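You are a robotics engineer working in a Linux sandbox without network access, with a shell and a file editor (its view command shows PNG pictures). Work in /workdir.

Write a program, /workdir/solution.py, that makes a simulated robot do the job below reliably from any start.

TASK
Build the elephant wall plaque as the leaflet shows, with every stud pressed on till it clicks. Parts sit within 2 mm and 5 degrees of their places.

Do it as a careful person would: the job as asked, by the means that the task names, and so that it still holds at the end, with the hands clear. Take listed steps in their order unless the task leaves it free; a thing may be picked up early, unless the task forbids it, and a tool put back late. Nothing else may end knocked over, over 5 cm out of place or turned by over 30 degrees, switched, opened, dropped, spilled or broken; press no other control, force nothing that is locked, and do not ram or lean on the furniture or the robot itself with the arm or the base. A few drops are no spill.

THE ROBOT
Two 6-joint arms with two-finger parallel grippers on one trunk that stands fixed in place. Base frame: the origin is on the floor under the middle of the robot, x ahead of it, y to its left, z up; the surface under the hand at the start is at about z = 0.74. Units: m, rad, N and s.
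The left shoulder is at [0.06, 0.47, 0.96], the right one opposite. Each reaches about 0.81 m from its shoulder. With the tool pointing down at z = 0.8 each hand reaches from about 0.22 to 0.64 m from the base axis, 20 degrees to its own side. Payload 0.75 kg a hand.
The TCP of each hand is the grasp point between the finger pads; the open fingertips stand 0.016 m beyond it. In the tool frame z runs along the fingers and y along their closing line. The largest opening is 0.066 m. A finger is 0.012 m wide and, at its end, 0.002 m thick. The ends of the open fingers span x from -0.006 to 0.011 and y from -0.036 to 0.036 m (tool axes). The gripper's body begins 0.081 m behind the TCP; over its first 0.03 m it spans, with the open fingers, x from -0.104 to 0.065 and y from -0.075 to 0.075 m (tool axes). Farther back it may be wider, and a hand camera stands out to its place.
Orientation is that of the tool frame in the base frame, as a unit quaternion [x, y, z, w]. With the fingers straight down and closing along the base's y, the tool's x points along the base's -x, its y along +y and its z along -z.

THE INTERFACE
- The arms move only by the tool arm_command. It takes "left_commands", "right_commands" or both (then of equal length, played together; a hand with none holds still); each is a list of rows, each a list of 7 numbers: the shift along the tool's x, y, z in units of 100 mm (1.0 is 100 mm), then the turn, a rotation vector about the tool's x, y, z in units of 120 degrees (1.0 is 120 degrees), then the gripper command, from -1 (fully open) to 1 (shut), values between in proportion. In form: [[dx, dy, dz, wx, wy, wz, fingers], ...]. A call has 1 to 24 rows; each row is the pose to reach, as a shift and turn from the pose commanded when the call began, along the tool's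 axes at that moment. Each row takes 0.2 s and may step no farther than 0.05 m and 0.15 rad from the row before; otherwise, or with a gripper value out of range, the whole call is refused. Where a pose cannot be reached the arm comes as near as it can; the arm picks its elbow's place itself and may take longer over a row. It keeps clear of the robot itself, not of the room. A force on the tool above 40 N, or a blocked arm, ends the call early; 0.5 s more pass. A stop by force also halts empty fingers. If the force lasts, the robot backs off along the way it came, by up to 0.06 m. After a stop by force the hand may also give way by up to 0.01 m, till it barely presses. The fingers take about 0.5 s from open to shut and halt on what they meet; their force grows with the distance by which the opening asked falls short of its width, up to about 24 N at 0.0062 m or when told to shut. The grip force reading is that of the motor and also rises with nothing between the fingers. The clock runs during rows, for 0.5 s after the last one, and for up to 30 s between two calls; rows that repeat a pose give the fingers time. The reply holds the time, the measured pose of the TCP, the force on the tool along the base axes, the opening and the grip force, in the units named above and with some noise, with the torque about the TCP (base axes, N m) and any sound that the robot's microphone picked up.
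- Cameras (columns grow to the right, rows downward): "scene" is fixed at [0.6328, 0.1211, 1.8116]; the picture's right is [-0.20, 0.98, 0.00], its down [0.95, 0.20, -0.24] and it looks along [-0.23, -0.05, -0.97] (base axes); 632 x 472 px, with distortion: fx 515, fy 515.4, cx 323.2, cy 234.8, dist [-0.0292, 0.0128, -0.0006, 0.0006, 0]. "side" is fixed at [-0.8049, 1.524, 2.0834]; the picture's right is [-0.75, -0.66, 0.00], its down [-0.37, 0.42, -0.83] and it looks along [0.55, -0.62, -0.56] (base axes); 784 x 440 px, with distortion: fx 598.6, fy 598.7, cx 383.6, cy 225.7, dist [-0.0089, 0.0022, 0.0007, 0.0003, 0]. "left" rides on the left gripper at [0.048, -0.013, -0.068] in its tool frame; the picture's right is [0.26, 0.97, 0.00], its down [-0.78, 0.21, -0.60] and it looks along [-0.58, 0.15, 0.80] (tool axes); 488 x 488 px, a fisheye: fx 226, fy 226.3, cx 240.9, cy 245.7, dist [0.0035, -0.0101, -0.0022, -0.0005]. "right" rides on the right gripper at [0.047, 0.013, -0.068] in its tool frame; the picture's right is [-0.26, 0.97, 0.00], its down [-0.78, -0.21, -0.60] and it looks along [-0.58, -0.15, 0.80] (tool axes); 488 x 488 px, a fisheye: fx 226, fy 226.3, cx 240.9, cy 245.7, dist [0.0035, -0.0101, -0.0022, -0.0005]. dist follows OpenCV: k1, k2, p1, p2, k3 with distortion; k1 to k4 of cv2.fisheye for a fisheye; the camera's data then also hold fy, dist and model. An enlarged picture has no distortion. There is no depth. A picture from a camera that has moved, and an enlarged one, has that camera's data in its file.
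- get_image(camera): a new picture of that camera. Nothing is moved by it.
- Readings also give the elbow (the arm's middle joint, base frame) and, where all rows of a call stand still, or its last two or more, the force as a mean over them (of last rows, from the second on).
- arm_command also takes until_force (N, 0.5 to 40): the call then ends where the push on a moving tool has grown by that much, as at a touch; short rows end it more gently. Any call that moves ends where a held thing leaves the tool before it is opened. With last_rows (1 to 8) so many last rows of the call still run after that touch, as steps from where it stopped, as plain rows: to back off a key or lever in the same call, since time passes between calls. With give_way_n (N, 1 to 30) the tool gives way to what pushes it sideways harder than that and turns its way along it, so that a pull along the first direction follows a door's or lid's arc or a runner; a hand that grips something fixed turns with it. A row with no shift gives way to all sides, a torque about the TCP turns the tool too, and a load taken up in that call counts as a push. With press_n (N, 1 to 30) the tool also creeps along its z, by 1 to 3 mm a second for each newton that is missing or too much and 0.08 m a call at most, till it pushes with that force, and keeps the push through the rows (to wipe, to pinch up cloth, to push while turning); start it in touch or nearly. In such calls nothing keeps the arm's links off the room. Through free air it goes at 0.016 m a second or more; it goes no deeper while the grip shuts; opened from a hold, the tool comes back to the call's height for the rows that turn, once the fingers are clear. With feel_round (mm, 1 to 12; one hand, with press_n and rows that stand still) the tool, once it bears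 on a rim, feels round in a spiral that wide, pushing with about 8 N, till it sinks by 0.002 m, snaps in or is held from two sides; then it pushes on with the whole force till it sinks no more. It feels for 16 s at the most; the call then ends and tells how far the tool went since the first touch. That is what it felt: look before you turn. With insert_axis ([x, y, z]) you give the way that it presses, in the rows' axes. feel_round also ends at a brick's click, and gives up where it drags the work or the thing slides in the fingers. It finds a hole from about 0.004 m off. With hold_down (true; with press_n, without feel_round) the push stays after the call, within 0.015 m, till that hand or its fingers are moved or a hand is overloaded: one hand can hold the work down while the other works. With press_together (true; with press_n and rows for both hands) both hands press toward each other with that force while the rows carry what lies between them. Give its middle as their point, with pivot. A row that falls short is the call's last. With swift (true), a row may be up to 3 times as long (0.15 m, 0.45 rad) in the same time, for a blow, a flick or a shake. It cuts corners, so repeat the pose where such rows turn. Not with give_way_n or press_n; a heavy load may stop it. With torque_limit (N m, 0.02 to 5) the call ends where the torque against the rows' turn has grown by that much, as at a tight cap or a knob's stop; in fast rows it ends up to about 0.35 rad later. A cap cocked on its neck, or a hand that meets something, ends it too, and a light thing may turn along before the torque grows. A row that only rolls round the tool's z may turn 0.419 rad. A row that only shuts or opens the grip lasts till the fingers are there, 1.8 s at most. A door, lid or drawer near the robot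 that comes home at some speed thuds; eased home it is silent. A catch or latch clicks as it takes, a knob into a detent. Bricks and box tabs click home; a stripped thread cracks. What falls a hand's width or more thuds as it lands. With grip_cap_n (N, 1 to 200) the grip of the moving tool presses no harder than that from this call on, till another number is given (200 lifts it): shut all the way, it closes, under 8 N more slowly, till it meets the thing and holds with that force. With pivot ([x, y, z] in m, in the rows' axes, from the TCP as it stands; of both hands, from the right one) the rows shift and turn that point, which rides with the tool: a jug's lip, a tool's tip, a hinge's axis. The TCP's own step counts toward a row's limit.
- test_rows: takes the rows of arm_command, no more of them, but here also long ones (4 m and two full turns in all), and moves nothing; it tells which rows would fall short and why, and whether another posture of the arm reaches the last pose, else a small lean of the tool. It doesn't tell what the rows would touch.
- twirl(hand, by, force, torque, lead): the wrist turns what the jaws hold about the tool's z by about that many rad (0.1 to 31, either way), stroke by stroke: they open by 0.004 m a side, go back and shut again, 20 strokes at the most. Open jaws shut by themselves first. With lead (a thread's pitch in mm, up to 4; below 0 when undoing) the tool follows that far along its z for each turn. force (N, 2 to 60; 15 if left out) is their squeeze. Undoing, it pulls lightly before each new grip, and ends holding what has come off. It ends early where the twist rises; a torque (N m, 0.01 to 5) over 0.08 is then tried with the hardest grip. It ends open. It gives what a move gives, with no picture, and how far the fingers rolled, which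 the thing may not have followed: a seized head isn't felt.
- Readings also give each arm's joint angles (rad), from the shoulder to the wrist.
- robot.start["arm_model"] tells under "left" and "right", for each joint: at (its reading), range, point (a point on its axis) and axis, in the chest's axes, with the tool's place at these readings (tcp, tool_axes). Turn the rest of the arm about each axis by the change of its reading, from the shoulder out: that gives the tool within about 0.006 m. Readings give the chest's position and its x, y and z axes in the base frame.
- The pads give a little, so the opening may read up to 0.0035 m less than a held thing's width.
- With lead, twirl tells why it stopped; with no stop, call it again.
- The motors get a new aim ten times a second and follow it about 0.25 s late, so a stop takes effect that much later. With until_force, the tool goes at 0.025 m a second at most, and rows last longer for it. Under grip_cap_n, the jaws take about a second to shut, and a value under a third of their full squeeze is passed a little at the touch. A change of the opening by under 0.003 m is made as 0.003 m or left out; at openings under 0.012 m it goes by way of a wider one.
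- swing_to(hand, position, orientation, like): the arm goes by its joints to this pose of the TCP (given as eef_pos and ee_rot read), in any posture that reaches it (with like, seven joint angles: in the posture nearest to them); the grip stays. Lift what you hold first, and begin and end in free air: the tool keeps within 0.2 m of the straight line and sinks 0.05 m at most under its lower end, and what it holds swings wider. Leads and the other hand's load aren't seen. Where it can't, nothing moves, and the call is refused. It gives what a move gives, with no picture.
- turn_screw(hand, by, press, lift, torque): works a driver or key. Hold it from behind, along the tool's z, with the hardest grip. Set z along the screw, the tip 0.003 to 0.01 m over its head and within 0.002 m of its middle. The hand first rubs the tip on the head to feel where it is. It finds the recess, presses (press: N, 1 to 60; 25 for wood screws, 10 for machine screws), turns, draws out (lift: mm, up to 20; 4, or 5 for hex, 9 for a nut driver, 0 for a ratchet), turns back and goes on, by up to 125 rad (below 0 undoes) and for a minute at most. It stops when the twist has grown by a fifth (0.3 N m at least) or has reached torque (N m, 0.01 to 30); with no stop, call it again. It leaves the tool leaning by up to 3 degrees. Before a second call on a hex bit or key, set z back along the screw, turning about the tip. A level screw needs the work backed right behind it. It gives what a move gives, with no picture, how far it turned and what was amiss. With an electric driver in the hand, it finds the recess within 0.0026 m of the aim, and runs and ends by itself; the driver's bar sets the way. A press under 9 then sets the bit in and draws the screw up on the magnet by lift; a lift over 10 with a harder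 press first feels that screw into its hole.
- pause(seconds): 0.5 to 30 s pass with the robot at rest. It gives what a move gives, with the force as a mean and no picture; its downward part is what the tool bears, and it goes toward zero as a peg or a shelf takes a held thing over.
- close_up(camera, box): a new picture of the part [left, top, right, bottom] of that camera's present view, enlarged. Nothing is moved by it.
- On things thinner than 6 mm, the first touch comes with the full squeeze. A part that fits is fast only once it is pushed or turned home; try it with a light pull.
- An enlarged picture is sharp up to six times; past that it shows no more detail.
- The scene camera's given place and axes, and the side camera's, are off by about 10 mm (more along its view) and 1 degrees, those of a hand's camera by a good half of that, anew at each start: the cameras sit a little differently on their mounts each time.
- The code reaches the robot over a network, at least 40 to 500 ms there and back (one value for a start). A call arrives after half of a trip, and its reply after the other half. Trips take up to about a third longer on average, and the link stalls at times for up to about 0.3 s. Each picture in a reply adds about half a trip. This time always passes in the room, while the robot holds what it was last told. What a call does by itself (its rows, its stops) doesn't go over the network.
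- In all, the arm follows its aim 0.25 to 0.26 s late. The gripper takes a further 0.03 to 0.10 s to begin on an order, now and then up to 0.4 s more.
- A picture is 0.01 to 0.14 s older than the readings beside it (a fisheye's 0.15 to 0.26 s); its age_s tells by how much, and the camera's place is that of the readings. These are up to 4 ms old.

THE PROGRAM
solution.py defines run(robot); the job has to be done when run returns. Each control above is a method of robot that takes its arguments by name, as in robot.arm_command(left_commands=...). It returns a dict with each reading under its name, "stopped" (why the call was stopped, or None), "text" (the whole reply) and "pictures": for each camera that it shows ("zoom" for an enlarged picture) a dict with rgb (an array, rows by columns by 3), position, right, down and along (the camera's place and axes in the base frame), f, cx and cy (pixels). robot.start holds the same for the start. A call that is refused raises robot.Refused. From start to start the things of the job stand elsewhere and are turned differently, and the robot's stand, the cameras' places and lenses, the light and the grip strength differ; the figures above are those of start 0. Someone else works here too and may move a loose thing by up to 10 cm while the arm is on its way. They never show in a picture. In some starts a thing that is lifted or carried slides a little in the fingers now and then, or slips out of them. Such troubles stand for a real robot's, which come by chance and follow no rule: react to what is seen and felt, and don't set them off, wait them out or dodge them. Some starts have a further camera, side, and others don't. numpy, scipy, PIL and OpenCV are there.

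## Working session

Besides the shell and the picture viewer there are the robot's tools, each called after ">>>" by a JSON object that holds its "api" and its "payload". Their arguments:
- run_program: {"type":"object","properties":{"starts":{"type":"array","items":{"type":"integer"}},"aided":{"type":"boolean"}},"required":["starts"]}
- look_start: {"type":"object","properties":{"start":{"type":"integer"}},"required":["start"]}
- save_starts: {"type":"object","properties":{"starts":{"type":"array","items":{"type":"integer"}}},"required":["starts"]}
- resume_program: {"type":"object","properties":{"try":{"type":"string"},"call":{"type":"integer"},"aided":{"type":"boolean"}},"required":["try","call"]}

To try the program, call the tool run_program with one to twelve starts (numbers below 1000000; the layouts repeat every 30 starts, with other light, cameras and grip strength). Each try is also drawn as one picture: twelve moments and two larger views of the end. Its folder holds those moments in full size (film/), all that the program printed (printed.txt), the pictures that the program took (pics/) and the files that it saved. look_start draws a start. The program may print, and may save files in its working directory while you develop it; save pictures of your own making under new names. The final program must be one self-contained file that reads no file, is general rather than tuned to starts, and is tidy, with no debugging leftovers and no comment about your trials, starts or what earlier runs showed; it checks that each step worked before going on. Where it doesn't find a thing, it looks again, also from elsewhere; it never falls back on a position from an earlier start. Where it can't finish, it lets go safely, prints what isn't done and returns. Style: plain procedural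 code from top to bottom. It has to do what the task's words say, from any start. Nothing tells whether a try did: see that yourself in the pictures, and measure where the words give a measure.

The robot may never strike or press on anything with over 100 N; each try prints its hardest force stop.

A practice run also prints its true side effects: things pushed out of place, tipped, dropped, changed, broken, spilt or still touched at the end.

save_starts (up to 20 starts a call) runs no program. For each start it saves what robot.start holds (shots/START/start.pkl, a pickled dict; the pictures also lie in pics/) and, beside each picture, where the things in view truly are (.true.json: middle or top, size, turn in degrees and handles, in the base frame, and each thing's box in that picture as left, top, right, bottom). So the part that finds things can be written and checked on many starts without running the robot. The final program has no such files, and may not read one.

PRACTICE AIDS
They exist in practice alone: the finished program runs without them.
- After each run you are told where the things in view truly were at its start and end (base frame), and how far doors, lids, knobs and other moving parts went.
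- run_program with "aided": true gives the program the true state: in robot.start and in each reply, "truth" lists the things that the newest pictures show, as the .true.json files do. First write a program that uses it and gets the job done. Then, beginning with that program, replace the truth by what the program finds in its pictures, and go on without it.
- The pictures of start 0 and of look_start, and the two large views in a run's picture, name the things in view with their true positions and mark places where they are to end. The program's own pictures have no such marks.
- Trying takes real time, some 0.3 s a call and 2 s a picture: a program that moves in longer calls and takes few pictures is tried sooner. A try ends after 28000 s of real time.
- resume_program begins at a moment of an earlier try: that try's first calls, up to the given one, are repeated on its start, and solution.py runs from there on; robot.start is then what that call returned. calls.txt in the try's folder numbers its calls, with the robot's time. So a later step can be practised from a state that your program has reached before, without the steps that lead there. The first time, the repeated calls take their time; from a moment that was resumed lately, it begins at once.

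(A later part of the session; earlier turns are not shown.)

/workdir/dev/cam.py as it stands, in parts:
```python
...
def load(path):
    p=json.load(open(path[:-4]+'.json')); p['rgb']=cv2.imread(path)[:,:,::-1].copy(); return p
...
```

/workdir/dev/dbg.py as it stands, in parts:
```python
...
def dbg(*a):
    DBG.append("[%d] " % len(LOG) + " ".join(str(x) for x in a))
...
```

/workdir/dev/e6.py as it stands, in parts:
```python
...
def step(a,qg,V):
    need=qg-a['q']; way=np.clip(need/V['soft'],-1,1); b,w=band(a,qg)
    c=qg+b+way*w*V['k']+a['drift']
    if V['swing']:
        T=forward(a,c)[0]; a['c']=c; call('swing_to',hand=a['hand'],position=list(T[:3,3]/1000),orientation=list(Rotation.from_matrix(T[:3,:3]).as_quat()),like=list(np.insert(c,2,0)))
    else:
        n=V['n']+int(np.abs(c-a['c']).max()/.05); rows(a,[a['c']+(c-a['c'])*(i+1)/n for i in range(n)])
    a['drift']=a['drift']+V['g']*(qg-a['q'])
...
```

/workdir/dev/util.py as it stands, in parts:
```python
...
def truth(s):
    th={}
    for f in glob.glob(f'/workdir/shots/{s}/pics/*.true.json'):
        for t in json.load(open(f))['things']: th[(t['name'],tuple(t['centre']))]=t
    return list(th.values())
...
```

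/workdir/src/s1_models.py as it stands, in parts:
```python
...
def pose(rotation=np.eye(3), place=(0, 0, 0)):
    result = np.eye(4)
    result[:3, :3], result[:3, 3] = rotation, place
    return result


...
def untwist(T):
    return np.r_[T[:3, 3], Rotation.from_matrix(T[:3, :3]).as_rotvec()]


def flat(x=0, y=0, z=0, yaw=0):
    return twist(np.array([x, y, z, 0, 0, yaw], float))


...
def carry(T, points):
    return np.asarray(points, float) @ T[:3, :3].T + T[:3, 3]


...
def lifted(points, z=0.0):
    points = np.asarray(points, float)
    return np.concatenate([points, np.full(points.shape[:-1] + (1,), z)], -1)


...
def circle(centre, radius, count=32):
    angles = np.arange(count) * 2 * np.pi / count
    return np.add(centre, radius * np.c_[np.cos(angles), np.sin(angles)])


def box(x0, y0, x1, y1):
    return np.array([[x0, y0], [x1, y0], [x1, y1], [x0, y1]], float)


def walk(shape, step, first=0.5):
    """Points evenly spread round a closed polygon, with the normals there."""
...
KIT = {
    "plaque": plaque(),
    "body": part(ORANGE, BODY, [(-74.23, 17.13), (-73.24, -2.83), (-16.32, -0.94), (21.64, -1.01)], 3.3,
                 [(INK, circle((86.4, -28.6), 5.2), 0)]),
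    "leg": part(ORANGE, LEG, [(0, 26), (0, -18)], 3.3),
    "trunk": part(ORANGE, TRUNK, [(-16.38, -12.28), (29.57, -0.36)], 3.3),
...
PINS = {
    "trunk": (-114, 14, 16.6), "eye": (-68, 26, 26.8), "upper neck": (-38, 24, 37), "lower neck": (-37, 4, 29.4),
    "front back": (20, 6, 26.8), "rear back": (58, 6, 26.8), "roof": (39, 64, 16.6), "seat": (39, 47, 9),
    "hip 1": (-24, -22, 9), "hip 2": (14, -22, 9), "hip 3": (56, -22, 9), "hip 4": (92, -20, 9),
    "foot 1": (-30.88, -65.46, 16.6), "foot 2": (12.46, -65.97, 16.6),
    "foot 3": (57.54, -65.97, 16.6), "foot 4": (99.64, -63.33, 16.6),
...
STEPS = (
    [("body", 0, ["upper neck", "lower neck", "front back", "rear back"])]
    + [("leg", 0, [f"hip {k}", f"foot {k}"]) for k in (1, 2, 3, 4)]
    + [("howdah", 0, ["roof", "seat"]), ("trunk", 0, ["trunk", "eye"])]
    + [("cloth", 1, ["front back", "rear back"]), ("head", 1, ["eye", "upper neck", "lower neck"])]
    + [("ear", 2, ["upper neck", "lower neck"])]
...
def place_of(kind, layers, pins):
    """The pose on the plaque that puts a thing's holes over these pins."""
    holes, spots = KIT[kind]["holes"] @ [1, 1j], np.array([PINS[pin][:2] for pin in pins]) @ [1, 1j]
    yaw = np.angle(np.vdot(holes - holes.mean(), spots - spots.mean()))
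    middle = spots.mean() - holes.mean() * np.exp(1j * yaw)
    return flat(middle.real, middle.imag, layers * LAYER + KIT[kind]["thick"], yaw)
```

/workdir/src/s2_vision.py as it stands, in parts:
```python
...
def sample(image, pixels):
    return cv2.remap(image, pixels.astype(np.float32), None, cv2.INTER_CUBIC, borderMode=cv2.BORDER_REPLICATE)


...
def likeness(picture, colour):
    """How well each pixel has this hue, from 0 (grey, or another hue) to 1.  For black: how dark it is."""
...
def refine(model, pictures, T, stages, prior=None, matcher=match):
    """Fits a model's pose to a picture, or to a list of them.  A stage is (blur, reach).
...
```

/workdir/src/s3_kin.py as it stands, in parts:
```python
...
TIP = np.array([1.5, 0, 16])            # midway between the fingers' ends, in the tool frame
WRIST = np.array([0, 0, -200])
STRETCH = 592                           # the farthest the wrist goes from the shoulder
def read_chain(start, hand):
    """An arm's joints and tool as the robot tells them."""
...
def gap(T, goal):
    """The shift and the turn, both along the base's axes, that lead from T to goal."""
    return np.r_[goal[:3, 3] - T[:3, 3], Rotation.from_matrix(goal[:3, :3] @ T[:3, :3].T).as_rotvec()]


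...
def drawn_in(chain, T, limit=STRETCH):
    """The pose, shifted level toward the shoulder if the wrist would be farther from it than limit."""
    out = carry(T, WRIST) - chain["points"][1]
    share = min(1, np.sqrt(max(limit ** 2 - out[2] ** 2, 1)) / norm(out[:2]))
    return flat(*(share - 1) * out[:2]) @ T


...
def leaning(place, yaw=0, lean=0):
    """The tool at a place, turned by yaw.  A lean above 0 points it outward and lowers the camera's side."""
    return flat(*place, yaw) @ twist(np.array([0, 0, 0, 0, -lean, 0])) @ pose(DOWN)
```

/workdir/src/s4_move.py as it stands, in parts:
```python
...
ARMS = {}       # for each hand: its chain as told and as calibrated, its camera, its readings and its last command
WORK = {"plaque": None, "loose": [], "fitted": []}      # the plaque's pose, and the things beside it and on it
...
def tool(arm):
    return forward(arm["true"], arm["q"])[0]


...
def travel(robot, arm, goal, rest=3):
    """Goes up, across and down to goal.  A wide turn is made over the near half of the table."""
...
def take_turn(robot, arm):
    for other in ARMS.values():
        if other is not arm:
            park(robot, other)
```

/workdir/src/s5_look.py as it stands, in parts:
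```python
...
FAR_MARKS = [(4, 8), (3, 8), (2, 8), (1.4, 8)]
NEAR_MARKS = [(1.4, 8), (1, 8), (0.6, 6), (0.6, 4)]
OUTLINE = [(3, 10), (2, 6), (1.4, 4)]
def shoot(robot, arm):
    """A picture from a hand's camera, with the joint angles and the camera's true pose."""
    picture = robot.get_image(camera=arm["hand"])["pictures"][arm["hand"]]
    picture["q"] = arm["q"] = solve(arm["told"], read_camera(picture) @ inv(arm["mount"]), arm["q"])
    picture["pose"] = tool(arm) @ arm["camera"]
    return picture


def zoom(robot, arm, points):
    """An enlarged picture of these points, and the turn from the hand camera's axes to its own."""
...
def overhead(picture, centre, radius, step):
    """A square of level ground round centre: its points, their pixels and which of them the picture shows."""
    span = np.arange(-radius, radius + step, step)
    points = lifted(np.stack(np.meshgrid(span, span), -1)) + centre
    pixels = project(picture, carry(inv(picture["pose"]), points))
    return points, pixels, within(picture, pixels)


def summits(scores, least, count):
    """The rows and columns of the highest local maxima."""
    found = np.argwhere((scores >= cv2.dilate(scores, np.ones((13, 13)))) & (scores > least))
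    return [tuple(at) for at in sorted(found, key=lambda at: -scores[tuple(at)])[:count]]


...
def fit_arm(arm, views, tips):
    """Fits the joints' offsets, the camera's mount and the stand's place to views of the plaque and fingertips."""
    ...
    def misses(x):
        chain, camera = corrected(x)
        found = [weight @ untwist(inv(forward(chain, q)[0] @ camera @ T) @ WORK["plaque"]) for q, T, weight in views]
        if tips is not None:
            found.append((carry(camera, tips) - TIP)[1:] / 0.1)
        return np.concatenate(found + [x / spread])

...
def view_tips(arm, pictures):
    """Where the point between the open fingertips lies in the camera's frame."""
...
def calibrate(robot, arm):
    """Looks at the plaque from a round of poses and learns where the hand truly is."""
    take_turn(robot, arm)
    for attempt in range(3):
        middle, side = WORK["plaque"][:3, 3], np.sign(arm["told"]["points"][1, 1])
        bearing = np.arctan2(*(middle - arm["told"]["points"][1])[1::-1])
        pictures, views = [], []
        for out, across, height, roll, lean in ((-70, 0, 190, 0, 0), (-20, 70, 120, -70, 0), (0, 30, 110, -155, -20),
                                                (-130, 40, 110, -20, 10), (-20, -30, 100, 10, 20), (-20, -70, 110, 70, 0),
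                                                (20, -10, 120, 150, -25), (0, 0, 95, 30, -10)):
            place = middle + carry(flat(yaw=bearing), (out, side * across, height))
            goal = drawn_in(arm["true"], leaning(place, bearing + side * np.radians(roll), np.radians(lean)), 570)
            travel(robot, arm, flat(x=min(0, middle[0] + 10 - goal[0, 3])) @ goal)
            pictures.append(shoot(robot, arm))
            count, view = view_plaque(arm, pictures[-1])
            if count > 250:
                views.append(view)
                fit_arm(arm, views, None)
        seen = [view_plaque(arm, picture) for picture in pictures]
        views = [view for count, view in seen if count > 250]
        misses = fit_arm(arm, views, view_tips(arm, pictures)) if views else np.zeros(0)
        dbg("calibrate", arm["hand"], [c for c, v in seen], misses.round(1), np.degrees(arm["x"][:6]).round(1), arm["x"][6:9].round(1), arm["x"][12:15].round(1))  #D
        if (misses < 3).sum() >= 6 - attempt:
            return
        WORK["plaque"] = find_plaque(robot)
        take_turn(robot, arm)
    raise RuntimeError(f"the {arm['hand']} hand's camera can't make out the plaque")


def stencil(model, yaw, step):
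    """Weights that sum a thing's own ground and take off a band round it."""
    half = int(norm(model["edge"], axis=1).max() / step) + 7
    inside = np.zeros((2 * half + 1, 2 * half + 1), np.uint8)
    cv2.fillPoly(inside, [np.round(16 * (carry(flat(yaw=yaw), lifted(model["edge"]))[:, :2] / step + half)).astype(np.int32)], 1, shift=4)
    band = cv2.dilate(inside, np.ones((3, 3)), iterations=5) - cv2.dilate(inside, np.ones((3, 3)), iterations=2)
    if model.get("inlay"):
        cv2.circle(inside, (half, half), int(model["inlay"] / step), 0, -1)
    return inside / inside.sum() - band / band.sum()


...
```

View /tmp/a.png

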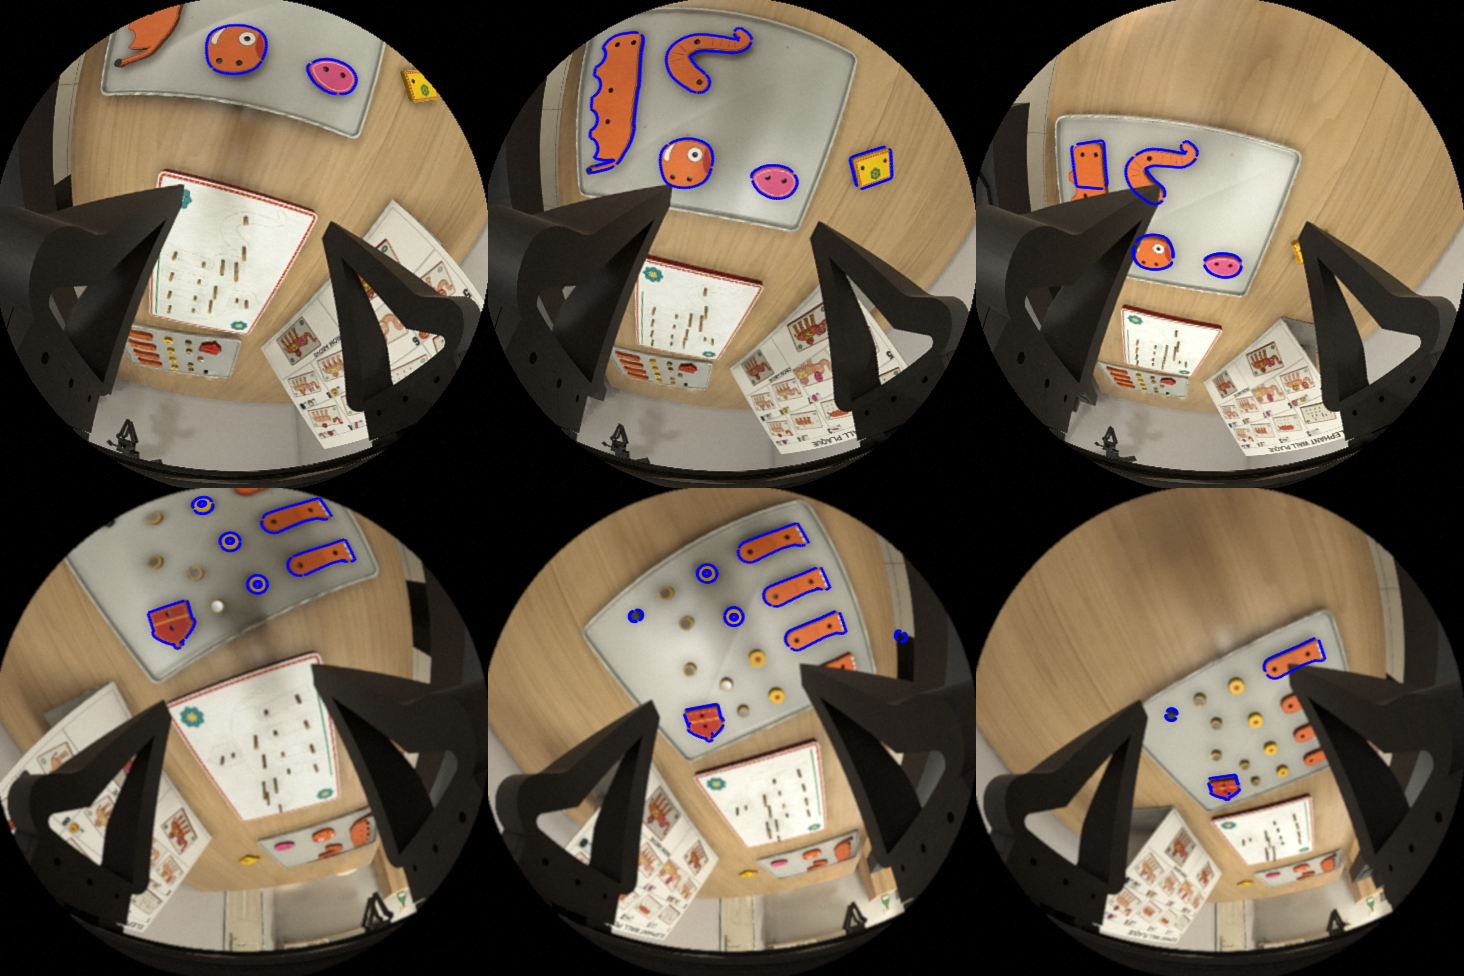

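```bash
cd /workdir; python - <<'E'
p='src/s5_look.py'; s=open(p).read()
s=s.replace('''        misses = fit_arm(arm, views, view_tips(arm, pictures)) if views else np.zeros(0)
''','''        if len(views) > 3:
            views = [view for view, miss in zip(views, fit_arm(arm, views, None)) if miss < 3]
''').replace('''        dbg("calibrate", arm["hand"], [c for c, v in seen], misses.round(1), np.degrees(arm["x"][:6]).round(1), arm["x"][6:9].round(1), arm["x"][12:15].round(1))  #D
        if (misses < 3).sum() >= 6 - attempt:
            return
''','''        if len(views) >= 6 - attempt:
            fit_arm(arm, views, view_tips(arm, pictures))
            dbg("calibrate", arm["hand"], len(views), np.degrees(arm["x"][:6]).round(1), arm["x"][6:9].round(1), arm["x"][12:15].round(1))  #D
            return
''').replace("(-130, 40, 110, -20, 10)","(-90, 20, 130, -20, 10)")
i=s.index('def stencil(')
s=s[:i]+'''def watch_plaque(robot, arm):
    """Measures the plaque anew from where the hand is, and says how far it has shifted."""
    picture, old = shoot(robot, arm), WORK["plaque"]
    prior = (old, (4, 4, 1.5, 0.004, 0.004, 0.03))
    fit = max((refine(KIT["plaque"], picture, old, stages, prior) for stages in (NEAR_MARKS[2:], FAR_MARKS + NEAR_MARKS[1:])),
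              key=lambda fit: fit["count"])
    dbg("plaque", fit["count"], "%.2f" % fit["share"], deg(inv(old) @ fit["T"]), "sd", np.sqrt(np.diag(fit["cov"]))[:3])  #D
    if fit["count"] < 120:
        raise RuntimeError("the plaque isn't where it was")
    WORK["plaque"] = fit["T"]
    return norm(gap(old, fit["T"])[:2])


def stencil(model, yaw, step):
    """Weights that sum a thing's own ground and take off a band round it, and its inlay if it has one."""
    half = int(norm(model["edge"], axis=1).max() / step) + 7
    inside = np.zeros((2 * half + 1, 2 * half + 1), np.uint8)
    corners = carry(flat(yaw=yaw), lifted(model["edge"]))[:, :2] / step + half
    cv2.fillPoly(inside, [np.round(16 * corners).astype(np.int32)], 1, shift=4)
    band = cv2.dilate(inside, np.ones((3, 3)), iterations=5) - cv2.dilate(inside, np.ones((3, 3)), iterations=2)
    if not model.get("inlay"):
        return inside / inside.sum() - band / band.sum()
    disc = cv2.circle(np.zeros_like(inside), (half, half), int(model["inlay"] / step), 1, -1)
    return (inside - disc) / (inside - disc).sum() - 0.6 * band / band.sum() - 0.4 * disc / disc.sum()


def hints(picture, kind, centre, radius):
    """Places within radius of centre that look like this kind of thing: a score and the likeliest poses."""
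    model = KIT[kind]
    points, pixels, shown = overhead(picture, (*centre[:2], WORK["plaque"][2, 3] + 1), radius + 50, 1.5)
    like = sample(likeness(picture, model["colour"]), pixels) * shown
    yaws = np.radians(np.arange(0, 360, 10)) if "marks" in model else [0]
    scores = np.array([cv2.filter2D(like, -1, stencil(model, yaw, 1.5)) for yaw in yaws])
    best = scores.max(0) * (norm(points[..., :2] - centre[:2], axis=-1) < radius)
    return [(best[at], [flat(*points[at], yaws[k]) for k in np.argsort(-scores[:, at[0], at[1]])[:4]])
            for at in summits(best, 0.25 if "marks" in model else 0.12, 8 if "marks" in model else 14)]


def seek(picture, kinds, centre, radius):
    """The things of these kinds that a picture shows lying flat within radius of centre."""
    found = []
    for kind in kinds:
        for score, poses in hints(picture, kind, centre, radius):
            fit = max((refine(KIT[kind], picture, T, OUTLINE, (T, (8, 8, 4, 0.005, 0.005, 0.2)), match_outline) for T in poses),
                      key=lambda fit: fit["count"])
            share = fit["count"] / len(KIT[kind]["outward"])
            if share > 0.65 and abs(fit["T"][2, 3] - poses[0][2, 3]) < 16:
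                found.append({"kind": kind, "T": fit["T"], "merit": share * np.sqrt(score)})
    return found


def outline_of(thing):
    return carry(thing["T"], lifted(KIT[thing["kind"]]["edge"]))


def covers(thing, point, margin=0):
    return cv2.pointPolygonTest(outline_of(thing)[:, :2].astype(np.float32), tuple(map(float, point[:2])), True) > -margin


def fitted():
    return [{"kind": kind, "T": WORK["plaque"] @ place, "merit": 9} for kind, place in WORK["fitted"]]


def distinct(things):
    """Of things that would overlap, keeps the likeliest.  A part counts for more than a stud, a black stud least."""
    kept, rank = fitted(), {"black stud": 0.5, "yellow stud": 1, "mirror stud": 1}
    for thing in sorted(things, key=lambda thing: -thing["merit"] * rank.get(thing["kind"], 1.5)):
        inner = 0.7 * outline_of(thing)[::4] + 0.3 * thing["T"][:3, 3]
        if not any(np.mean([covers(other, point) for point in inner]) > 0.3 for other in kept):
            kept.append(thing)
    return kept[len(WORK["fitted"]):]


def search(robot, arm, kinds, centre, radius):
    """Adds what the hand sees of these kinds to the loose things.  Studs are too small to tell unless enlarged."""
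    picture = shoot(robot, arm)
    studs = [kind for kind in kinds if "radius" in KIT[kind]]
    WORK["loose"] = distinct(WORK["loose"] + seek(picture, [kind for kind in kinds if kind not in studs], centre, radius))
    specks = sorted((hint for kind in studs for hint in hints(picture, kind, centre, radius)), key=lambda hint: -hint[0])
    specks = [poses[0][:3, 3] for score, poses in specks]
    for _ in range(5):
        specks = [p for p in specks if not any(covers(thing, p, 6) for thing in WORK["loose"] + fitted())]
        if not specks or not any(lacking(kind) for kind in studs):
            break
        near = np.array([p for p in specks if norm(p - specks[0]) < 100])
        middle = near[0] + np.clip((near.min(0) + near.max(0)) / 2 - near[0], -40, 40)
        closer = zoom(robot, arm, middle + lifted(circle((0, 0), 70)))
        WORK["loose"] = distinct(WORK["loose"] + seek(closer, studs, middle, 80))
        specks = [p for p in specks if norm(p - middle) > 60]


def lacking(kind):
    """Whether fewer things of this kind are known than the job needs."""
    known = [thing["kind"] for thing in WORK["loose"] + fitted()]
    return known.count(kind) < [step[0] for step in STEPS].count(kind)


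def survey(robot, arm, strips, x=420):
    """Looks over strips of the table on an arm's side of the plaque for the things that aren't known."""
    side = np.sign(arm["told"]["points"][1, 1])
    for strip in strips:
        kinds = [kind for kind in KIT if lacking(kind)]
        if kinds:
            take_turn(robot, arm)
            place = (x, WORK["plaque"][1, 3] + side * strip, WORK["plaque"][2, 3] + 190)
            travel(robot, arm, drawn_in(arm["true"], leaning(place, -side * 1.5)))
            search(robot, arm, kinds, tool(arm)[:3, 3], 380)
            dbg("survey", arm["hand"], strip, [(t["kind"][:3], round(t["merit"], 2)) for t in WORK["loose"]])  #D


def measure(robot, arm, kind, T, spread):
    """Fits a thing near the pose T in an enlarged picture.  Returns its pose, or None if it isn't there."""
    model = KIT[kind]
    picture = zoom(robot, arm, carry(T, model["rims"].reshape(-1, 3) * [1.15, 1.15, 1]))
    if "radius" in model:
        spread = np.r_[spread[:5], 1e-4]
    fit = refine(model, picture, T, [(12, 8), (6, 8), (3, 6), (2, 4)], (T, spread), match_outline)
    if "marks" in model:
        fit = max((refine(model, picture, start, [(4, 6), (2, 6), (1, 6), (1, 4)], (T, spread)) for start in (T, fit["T"])),
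                  key=lambda fit: fit["count"])
    dbg("measure", kind, fit["count"], "%.2f" % fit["share"], deg(inv(T) @ fit["T"]))  #D
    picture["fit"] = (kind, fit)  #D
    return fit["T"] if fit["share"] > 0.35 and fit["count"] > 0.25 * len(model.get("sites", model["outward"])) else None
'''
open(p,'w').write(s)
E
cat >> dev/dbg.py <<'E'
def deg(T):
    v = untwist(T); v[3:] = np.degrees(v[3:]); return v.round(1)
E
cat > src/s6_plan.py <<'E'


# ---------------------------------------------------------------- choosing a hand and a grip

LEANS = np.radians([-25, -17, -9, 0, 9, 17, 24, 30])


def pinches(model):
    """Pairs of opposite sides that the fingers can close on: the middle, the closing line's angle and the width."""
    if "radius" in model:
        return [(np.zeros(2), angle, 2 * model["radius"]) for angle in np.radians(np.arange(0, 360, 15))]
    edge, outward, found = model["edge"], model["outward"][:, :2], {}
    spans = edge[None] - edge[:, None]
    widths = norm(spans, axis=-1) + 1e-9
    square = np.minimum((spans * outward[None]).sum(-1), -(spans * outward[:, None]).sum(-1)) / widths
    for i, j in sorted(np.argwhere((square > 0.975) & (widths > 12) & (widths < 60)), key=lambda ij: -square[tuple(ij)]):
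        middle, angle = (edge[i] + edge[j]) / 2, np.arctan2(*spans[i, j][::-1])
        along, across = np.abs(carry(inv(flat(*middle, 0, angle)), lifted(edge))[:, :2]).T
        if along[(across < 8) & (along < widths[i, j] / 2 + 10)].max() < widths[i, j] / 2 + 1:
            found.setdefault((round(angle / 0.3), *np.round(middle / 10)), (middle, angle, widths[i, j]))
    return list(found.values())


def grasps(kind):
    """The tool's poses in a thing's frame, with their widths and costs.  The fingertips stay above its foot."""
    model = KIT[kind]
    if "grasps" not in model:
        found = []
        for middle, angle, width in pinches(model):
            for lean in LEANS:
                T = leaning((0, 0, 0), angle - np.pi / 2, lean)
                tip = np.r_[middle + 2.5 * T[:2, 2], 2.3 + 6.5 * abs(np.sin(lean)) - model["thick"]]
                cost = (lean / (0.27 if lean > 0 else 0.5)) ** 2 + (norm(middle - model["edge"].mean(0)) / 20) ** 2
                found.append((pose(T[:3, :3], tip - T[:3, :3] @ TIP), width, cost + max(0, width - 54) / 4))
        model["grasps"] = [np.array(column) for column in zip(*found)]
    return model["grasps"]


def obstacles(but):
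    """Points on the upper edges of all that stands on the table, except one thing."""
    pins = [lifted(circle((x, y), 3, 6), z) for x, y, height in PINS.values() for z in np.arange(height, 0, -7)]
    plaque = carry(WORK["plaque"], np.vstack(pins + [lifted(walk(KIT["plaque"]["line"], 5)[0])]))
    return np.vstack([plaque] + [outline_of(thing)[::2] for thing in WORK["loose"] + fitted() if thing is not but])


def elbow_room(poses, widths, points):
    """For each pose of the tool, how far a finger could move outward before the hand touched one of the points."""
    points = points[norm(points - poses[:, :3, 3].mean(0), axis=1) < 190]
    x, y, z = np.einsum("nji,nmj->inm", poses[:, :3, :3], points[None] - poses[:, None, :3, 3])
    up, half = TIP[2] - z, widths[:, None] / 2
    beside = (up > -0.8) & (x > -8.5 - 0.15 * up) & (x < 11 + 0.32 * up) & (np.abs(y) > half - 1)
    room = np.where(beside, np.abs(y) - half - 1.5 - 0.4 * up, 30)
    struck = ((z < -74) & (x > -110) & (x < 70) & (np.abs(y) < 80)) | ((z < -52) & (x > 15) & (x < 80) & (np.abs(y) < 50))
    return np.where(struck, -1, room).min(1, initial=30)


def reach_costs(arm, poses, weight):
    """How hard each pose is for an arm: far out, near a joint's limit, or with the hand's bulk past the work."""
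    out = poses[:, :3, :3] @ WRIST + poses[:, :3, 3] - arm["true"]["points"][1]
    length = np.maximum(norm(out, axis=1), norm(out + [0, 0, 55], axis=1))
    bearing = np.arctan2(out[:, 1], out[:, 0])
    slope = np.arctan2(out[:, 2], norm(out[:, :2], axis=1)) - np.arccos(np.minimum(length, 600) / 606)
    forearm = np.c_[np.cos(bearing) * np.cos(slope), np.sin(bearing) * np.cos(slope), np.sin(slope)]
    x, y, z = np.einsum("nji,nj->in", poses[:, :3, :3], forearm)
    bulk = np.einsum("nij,mj->nmi", poses[:, :3, :3], lifted(box(-104, -45, 65, 45), -81)) + poses[:, None, :3, 3]
    far = np.maximum(carry(WORK["plaque"], lifted(KIT["plaque"]["line"]))[:, 0].max() - 25, poses[:, 0, 3] + 10)
    past = (bulk[..., 0] - 0.3 * (bulk[..., 2] - WORK["plaque"][2, 3])).max(1) - far
    cost = weight * (np.maximum(length - 500, 0) / 50) ** 2 + (np.maximum(past, 0) / 15) ** 2
    return np.where((length < STRETCH) & (np.abs(np.arctan2(y, -x)) < 2.8) & (z < 0.92), cost, np.inf)


def grasp_costs(arm, kind, T, points, weight):
    """The cost of each grasp of a thing that lies at T."""
    poses, widths, _ = grasps(kind)
    costs = reach_costs(arm, T @ poses, weight)
    near = np.isfinite(costs)
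    if near.any():
        room = elbow_room(T @ poses[near], widths[near], points)
        costs[near] += np.where(room > 2.5, (np.maximum(10 - room, 0) / 3) ** 2, np.inf)
    return costs


def resting_places(kind, points):
    """Poses on the bare parts of the plaque where a thing can be laid down for the other hand."""
    model, taken = KIT[kind], np.ones((400, 400), np.uint8)
    for x, y, z in carry(inv(WORK["plaque"]), points):
        if z > 2:
            cv2.circle(taken, (int(x) + 200, int(y) + 200), 1, 0, -1)
    for other, place in WORK["fitted"]:
        cv2.fillPoly(taken, [carry(place, lifted(KIT[other]["edge"]))[:, :2].astype(np.int32) + 200], 0)
    free = cv2.distanceTransform(taken, cv2.DIST_L2, 3)
    ground = lifted(np.vstack([model["edge"], model["edge"][::3] * 0.5]))
    places = []
    for x in np.linspace(-132, 132, 19):
        for y in np.linspace(-88, 88, 13):
            for yaw in np.radians(np.arange(0, 360, 30) if "marks" in model else [0]):
                place = flat(x, y, model["thick"], yaw)
                spots = carry(place, ground)[:, :2]
                if (np.abs(spots) < [152, 108]).all() and free[tuple(spots.T[::-1].astype(int) + 200)].min() > 7:
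                    places.append(place)
    return places


def turns_of(kind, place):
    """The poses that are as good as this one: a stud may be turned any way."""
    return [place @ flat(yaw=yaw) for yaw in np.radians([0] if "marks" in KIT[kind] else np.arange(0, 360, 15))]


def cheapest_end(arm, kind, place, points, weight):
    """For each grasp, the least cost of holding a thing at a place on the plaque."""
    costs = grasp_costs(arm, kind, WORK["plaque"] @ place, points, weight)
    if "radius" in KIT[kind]:
        costs = np.tile(costs.reshape(-1, len(LEANS)).min(0), len(costs) // len(LEANS))
    return costs


def plan(thing, place):
    """The best first leg of a thing's way: cost, arm, grasp, and the place on the plaque where that leg ends."""
    kind, points = thing["kind"], obstacles(thing)
    own = grasps(kind)[2]
    take = {hand: own + grasp_costs(arm, kind, thing["T"], points, 0.3) + thing.get("failed", {}).get(hand, 0)
            for hand, arm in ARMS.items()}
    give = {hand: cheapest_end(arm, kind, place, points, 1) for hand, arm in ARMS.items()}
    options = [(take[hand] + give[hand], hand, place) for hand in ARMS]
    if min(costs.min() for costs, _, _ in options) > 5:
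        rests = resting_places(kind, points)
        rests.sort(key=lambda rest: max(norm((WORK["plaque"] @ rest)[:3, 3] - arm["true"]["points"][1]) for arm in ARMS.values()))
        for rest in rests[:60] + rests[60::len(rests) // 40 + 1]:
            there = {hand: cheapest_end(arm, kind, rest, points, 0.3) for hand, arm in ARMS.items()}
            second = min((own + there[hand] + give[hand]).min() for hand in ARMS)
            options += [(take[hand] + there[hand] + second + 3, hand, rest) for hand in ARMS]
    costs, hand, end = min(options, key=lambda option: option[0].min())
    return costs.min(), ARMS[hand], costs.argmin(), end
E
cat > dev/d2.py <<'E'
from util import *
for k in KIT:
    if k!='plaque': t=time.time(); P=pinches(KIT[k]); print(k,len(P),[(m.round().tolist(),round(np.degrees(a)),round(w)) for m,a,w in P if 0<=a<3.1 and 'marks' in KIT[k]])
for s in range(20):
    st=pickle.load(open(f'../shots/{s}/start.pkl','rb')); ARMS.clear()
    for h in ('left','right'): c=read_chain(st,h); ARMS[h]={'hand':h,'true':c,'told':c}
    tr=truth(s); pl=[t for t in tr if 'plaque' in t['name']][0]; WORK['plaque']=flat(*(np.array(pl['centre'][:2])*1000),753,np.radians(pl['yaw'])); WORK['fitted']=[]
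    WORK['loose']=[{'kind':[k for k in KIT if t['name'].endswith(k)][0],'T':flat(*(np.array(t['centre'])*1000+[0,0,5]),np.radians(t['yaw']))} for t in tr if t is not pl]
    out=[]; t0=time.time()
    for kind,layers,pins in STEPS:
        place=place_of(kind,layers,pins); c=[t for t in WORK['loose'] if t['kind']==kind]
        fake=not c and 'stud' in kind
        if fake: m=[t for t in tr if 'stud' in t['name']][-1]; c=[{'kind':kind,'T':flat(*(np.array(m['centre'])*1000+[-30,-25,5]))}]
        if not c: out.append('?'); WORK['fitted'].append((kind,place)); continue
        th=c[0]; txt=''
        for leg in range(4):
            cost,arm,g,end=plan(th,place)
            if not np.isfinite(cost): txt+='XXX'; break
            txt+='%s%d'%(arm['hand'][0].upper(),round(np.degrees(LEANS[g%len(LEANS)])))
            if end is place: txt+=':%.0f'%cost; break
            th['T']=WORK['plaque']@end
        WORK['loose']=[t for t in WORK['loose'] if t is not th]; WORK['fitted'].append((kind,place)); out.append(txt)
    print(s,'%.0fs'%(time.time()-t0),' '.join(out),flush=True)
E
cd dev; python d2.py
```

```text
body 30 [([-9.0, 2.0], 91, 56), ([-5.0, 2.0], 91, 56), ([5.0, 2.0], 87, 55), ([-39.0, 1.0], 94, 55), ([-47.0, 0.0], 94, 54), ([57.0, -12.0], 28, 55), ([-9.0, 2.0], 95, 56), ([-5.0, 2.0], 95, 56), ([38.0, 2.0], 84, 55), ([-40.0, 1.0], 97, 55), ([-46.0, 0.0], 97, 54), ([34.0, 2.0], 92, 56), ([55.0, -8.0], 36, 56), ([32.0, 3.0], 96, 57), ([36.0, 2.0], 96, 56)]
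leg 20 [([0.0, 25.0], 2, 24), ([0.0, -12.0], 176, 21), ([0.0, 23.0], 2, 23), ([0.0, 13.0], 2, 23), ([0.0, 3.0], 2, 22), ([0.0, 26.0], 177, 24), ([0.0, -18.0], 177, 21), ([0.0, 24.0], 177, 24), ([0.0, 14.0], 177, 23), ([0.0, 4.0], 177, 22)]
trunk 22 [([18.0, -21.0], 137, 26), ([27.0, -7.0], 152, 24), ([28.0, -5.0], 152, 24), ([-18.0, -2.0], 6, 17), ([25.0, -11.0], 147, 25), ([-18.0, -5.0], 13, 18), ([23.0, -14.0], 142, 25), ([-19.0, 16.0], 6, 16), ([25.0, -10.0], 142, 25), ([-18.0, -3.0], 12, 18)]
howdah 8 []
head 31 [([0.0, -2.0], 16, 57), ([-4.0, -0.0], 93, 60), ([-5.0, -0.0], 95, 60), ([-3.0, 0.0], 95, 60), ([0.0, -2.0], 8, 58), ([-5.0, -0.0], 91, 60), ([-0.0, -1.0], 27, 58), ([1.0, -7.0], 10, 57), ([-2.0, 6.0], 16, 56), ([1.0, -6.0], 8, 57), ([0.0, -1.0], 44, 59), ([2.0, -6.0], 27, 57), ([-1.0, 5.0], 6, 57), ([3.0, -1.0], 76, 60), ([-6.0, 1.0], 70, 60)]
cloth 36 [([-23.0, -0.0], 90, 44), ([-13.0, -0.0], 90, 44), ([-3.0, -0.0], 90, 44), ([5.0, -0.0], 90, 44), ([15.0, -0.0], 90, 44), ([-0.0, -8.0], 0, 60), ([-0.0, -4.0], 0, 59), ([-0.0, 6.0], 0, 58), ([-0.0, 16.0], 0, 57), ([-21.0, -0.0], 95, 44), ([-11.0, -0.0], 95, 44), ([-3.0, -0.0], 95, 44), ([5.0, -0.0], 95, 44), ([15.0, -0.0], 95, 44), ([25.0, 0.0], 96, 44), ([-25.0, 0.0], 85, 44)]
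ear 17 [([0.0, 3.0], 3, 39), ([0.0, 3.0], 16, 40), ([-0.0, 6.0], 0, 39), ([0.0, 5.0], 171, 40), ([-0.0, 7.0], 10, 39), ([-2.0, 0.0], 90, 54), ([-0.0, 7.0], 177, 39), ([-3.0, -0.0], 101, 54), ([0.0, 6.0], 163, 40), ([1.0, 1.0], 27, 41)]
yellow stud 24 []
mirror stud 24 []
black stud 24 []
0 12s L-25:4 R-9L-9:0 R-9L-9:0 R-9L-9:0 R0:3 R-25L-25:2 L0:2 L-25:2 L0:1 L-9:0 R-9L-9:0 R-25:2 R-25:1 R-17:0 R-9L-9:0 R-9L-9:0 R-9L-25:1 R-9L-17:0 R-25:3 R-9L-9:0
1 16s L0:1 R-9L-9:0 R-9L0:0 R-9L0:0 R-9L0:0 R-17L-9:0 L9:3 L-17:1 L0:1 L-25:4 R-9L-9:0 R-9L-9:0 R-9L-9:0 R-9L-9:0 R-17:1 R-25:2 R-25:3 R-9L-9:0 R-9L-9:0 R-25:1
2 2s L-25:4 R-25:3 R-9:1 R0:0 R0:0 R-25:2 L0:1 L-25:1 L0:1 L0:1 R-25:1 R-17:0 R-9:0 R0:0 R0L-17:0 R-25:3 R-25:1 R-25:1 R-17:0 R-25:4
3 8s L9:2 R-9L0:0 R-9L0:0 R0:3 R0:1 R-17L-25:1 L0:2 L-25:1 L0:1 L-25:1 R-25:3 R-25:1 R-17:0 R-9:0 R0L-9:0 R0L-9:0 R-25:2 R-25:2 R-25:1 R0L-9:0
4 10s L9:3 R-17L-9:0 R-17L-9:0 R-25:3 R-9:2 XXX L0:1 L30:6 L-9:1 L-9:0 R-9L-17:1 R-25:3 R-25:1 R-25:1 R-9L-17:1 R-9L-17:1 R-9L-25:2 R-9L-17:1 R-25:4 R-9L-17:1
5 12s L9:2 R-17L-9:0 R-17L-9:0 R-17:4 R-9:3 XXX L0:1 L30L-17:1 L0:1 L-17:2 R-9L-17:1 R-25:3 R-25:2 R-25:1 R-17L-17:1 R-9L-17:1 R-9L-25:1 R-9L-17:1 R-9L-25:1 R-9L-17:1
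6 10s L0:1 R0L0:0 R0L0:0 R0L0:0 R9:2 R-17L-9:1 L0:1 L0:0 L0:1 L-25:1 R0L0:0 R-25:2 R-25:1 R-17:0 L30:5 R-9L0:0 R-25:3 R-25:3 R-25:1 R0L0:0
7 16s L0:2 R-17L-9:1 R-17L0:0 R-17L0:0 R-17L0:0 R-17L-17:1 L9L30:8 L30:5 L-25:2 L-25:1 R-9L-9:0 R-9L0:0 R-9L0:0 R-9L0:0 R-9L-25:3 R-9L-25:1 R-25:2 R-9L-9:0 R-9L-9:0 R-9L-25:1
8 7s L0:2 R-9L-9:0 R-9L-9:0 R-9:3 R0:2 R-25L-25:2 L0:1 L-25:1 L0:1 L-9:2 R-25:3 R-25:2 R-25:1 R-17:0 L30:5 R0L-17:0 R0L-25:1 R-25:4 R-25:2 R0L-17:0
9 17s L9:1 L0:1 R-17L0:0 R-17L0:0 R-17L0:0 R17:5 L0:1 L-25:1 L0:1 L-9:0 R-9L0:0 R-9L0:0 R-9L0:0 R-9L0:0 L-25:2 L-25:1 R-25:1 R-9L0:0 R-25:4 R-9L0:0
10 4s L-25:5 R-9L-9:0 R-9:2 R0:1 R0:0 R-25:2 L-9:1 L-25:4 L-17:2 L-25:1 R-25:1 R-17:0 R-9:0 R0:0 R-25L-9:0 R-25:3 R-25:1 R-25:1 R-17:0 R0L-25:1
11 2s L-25:4 R-25:3 R-17:1 R0:0 R0:0 R-17:4 L0:1 L-9:2 L0:1 L-17:3 R-25:1 R-9:0 R-9:0 R0:0 R0L-17:1 R-25:3 R-25:1 R-25:1 R-17:1 R-25:4
12 4s L0:2 R9:1 R-17:1 R-25:1 R30:4 R0L-9:0 L0:1 L-25:2 L0:1 L0:1 R-9:0 R-17:0 R-17:1 R-25:1 R-25:1 R-25:2 R0L-9:0 R-25:2 R-25:2 R-25:4
13 11s L9:2 R-17L-9:0 R-17L-9:0 R-17:4 R-9:3 XXX L0:1 L-25:1 L0:1 L-9:0 R-9L-17:1 R-25:3 R-25:2 R-25:1 R-9L-17:1 R-9L-17:1 R-9L-25:1 R-9L-17:1 R-9L-25:1 R-9L-17:1
14 17s L9:1 L9:2 R-17L0:0 R-17L0:0 R-17L0:0 R-17L0:0 L0:1 L-25:1 L0:1 L-9:0 R-17L-9:0 R-17L0:0 R-17L0:0 R-17L0:0 R-25:1 L-25:2 R-17L0:0 R-17L0:0 R-17L0:0 R-25:3
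15 14s L0:1 R0L-17:1 R0L-17:0 R0L-9:0 R0L-9:0 R-17L0:0 L-25:3 L-25:2 L-17:2 L0:2 R-25:4 R0L-17:0 R-9L-9:0 R-9L-9:0 R-17:0 R-25:1 R-25:3 R-25:4 R-9L-9:0 R-17:1
16 10s L-25:5 R-25:1 R-25:2 R-9R-25:6 XXX R-17L-25:3 L-9:1 L-25:2 L-17:1 L-25:2 R-25:1 R-25:2 R-25:3 R30:7 R-25:2 R-25:4 R-9L-25:1 R-9L-25:2 R-9L-25:3 R-25:5
17 6s L-25:4 R-9L-9:1 R-25:3 R-9:2 R-9:1 XXX L0:1 L-25:1 L-9:1 L-17:1 R-25:2 R-25:1 R-25:1 R-17:0 R-25L0:0 R-9L-25:1 R-9L-25:3 R-25:4 R-25:3 R-9L-25:1
18 12s L-9:2 R-9L-25:2 R-9L-25:1 R-9L-25:1 R-9L-17:1 R-17L0:1 L17:6 L-25:3 L-25:3 L-25:1 R-9L-25:2 R-9L-25:1 R-9L-25:1 R-9L-17:0 R-17:0 R-25:1 R-25:3 R-9L-17:0 R-17L-9:0 R-25:1
19 6s L-9:3 L-17:2 R-17L0:0 R-25:3 R-25:1 R-9L-17:1 L0:2 L-25:1 L0:1 L0:0 R-25:4 R-25:2 R-17:1 R-9:0 L-25:2 R0L0:0 R-25:3 R-25:2 R-25:1 R0L0:0
```

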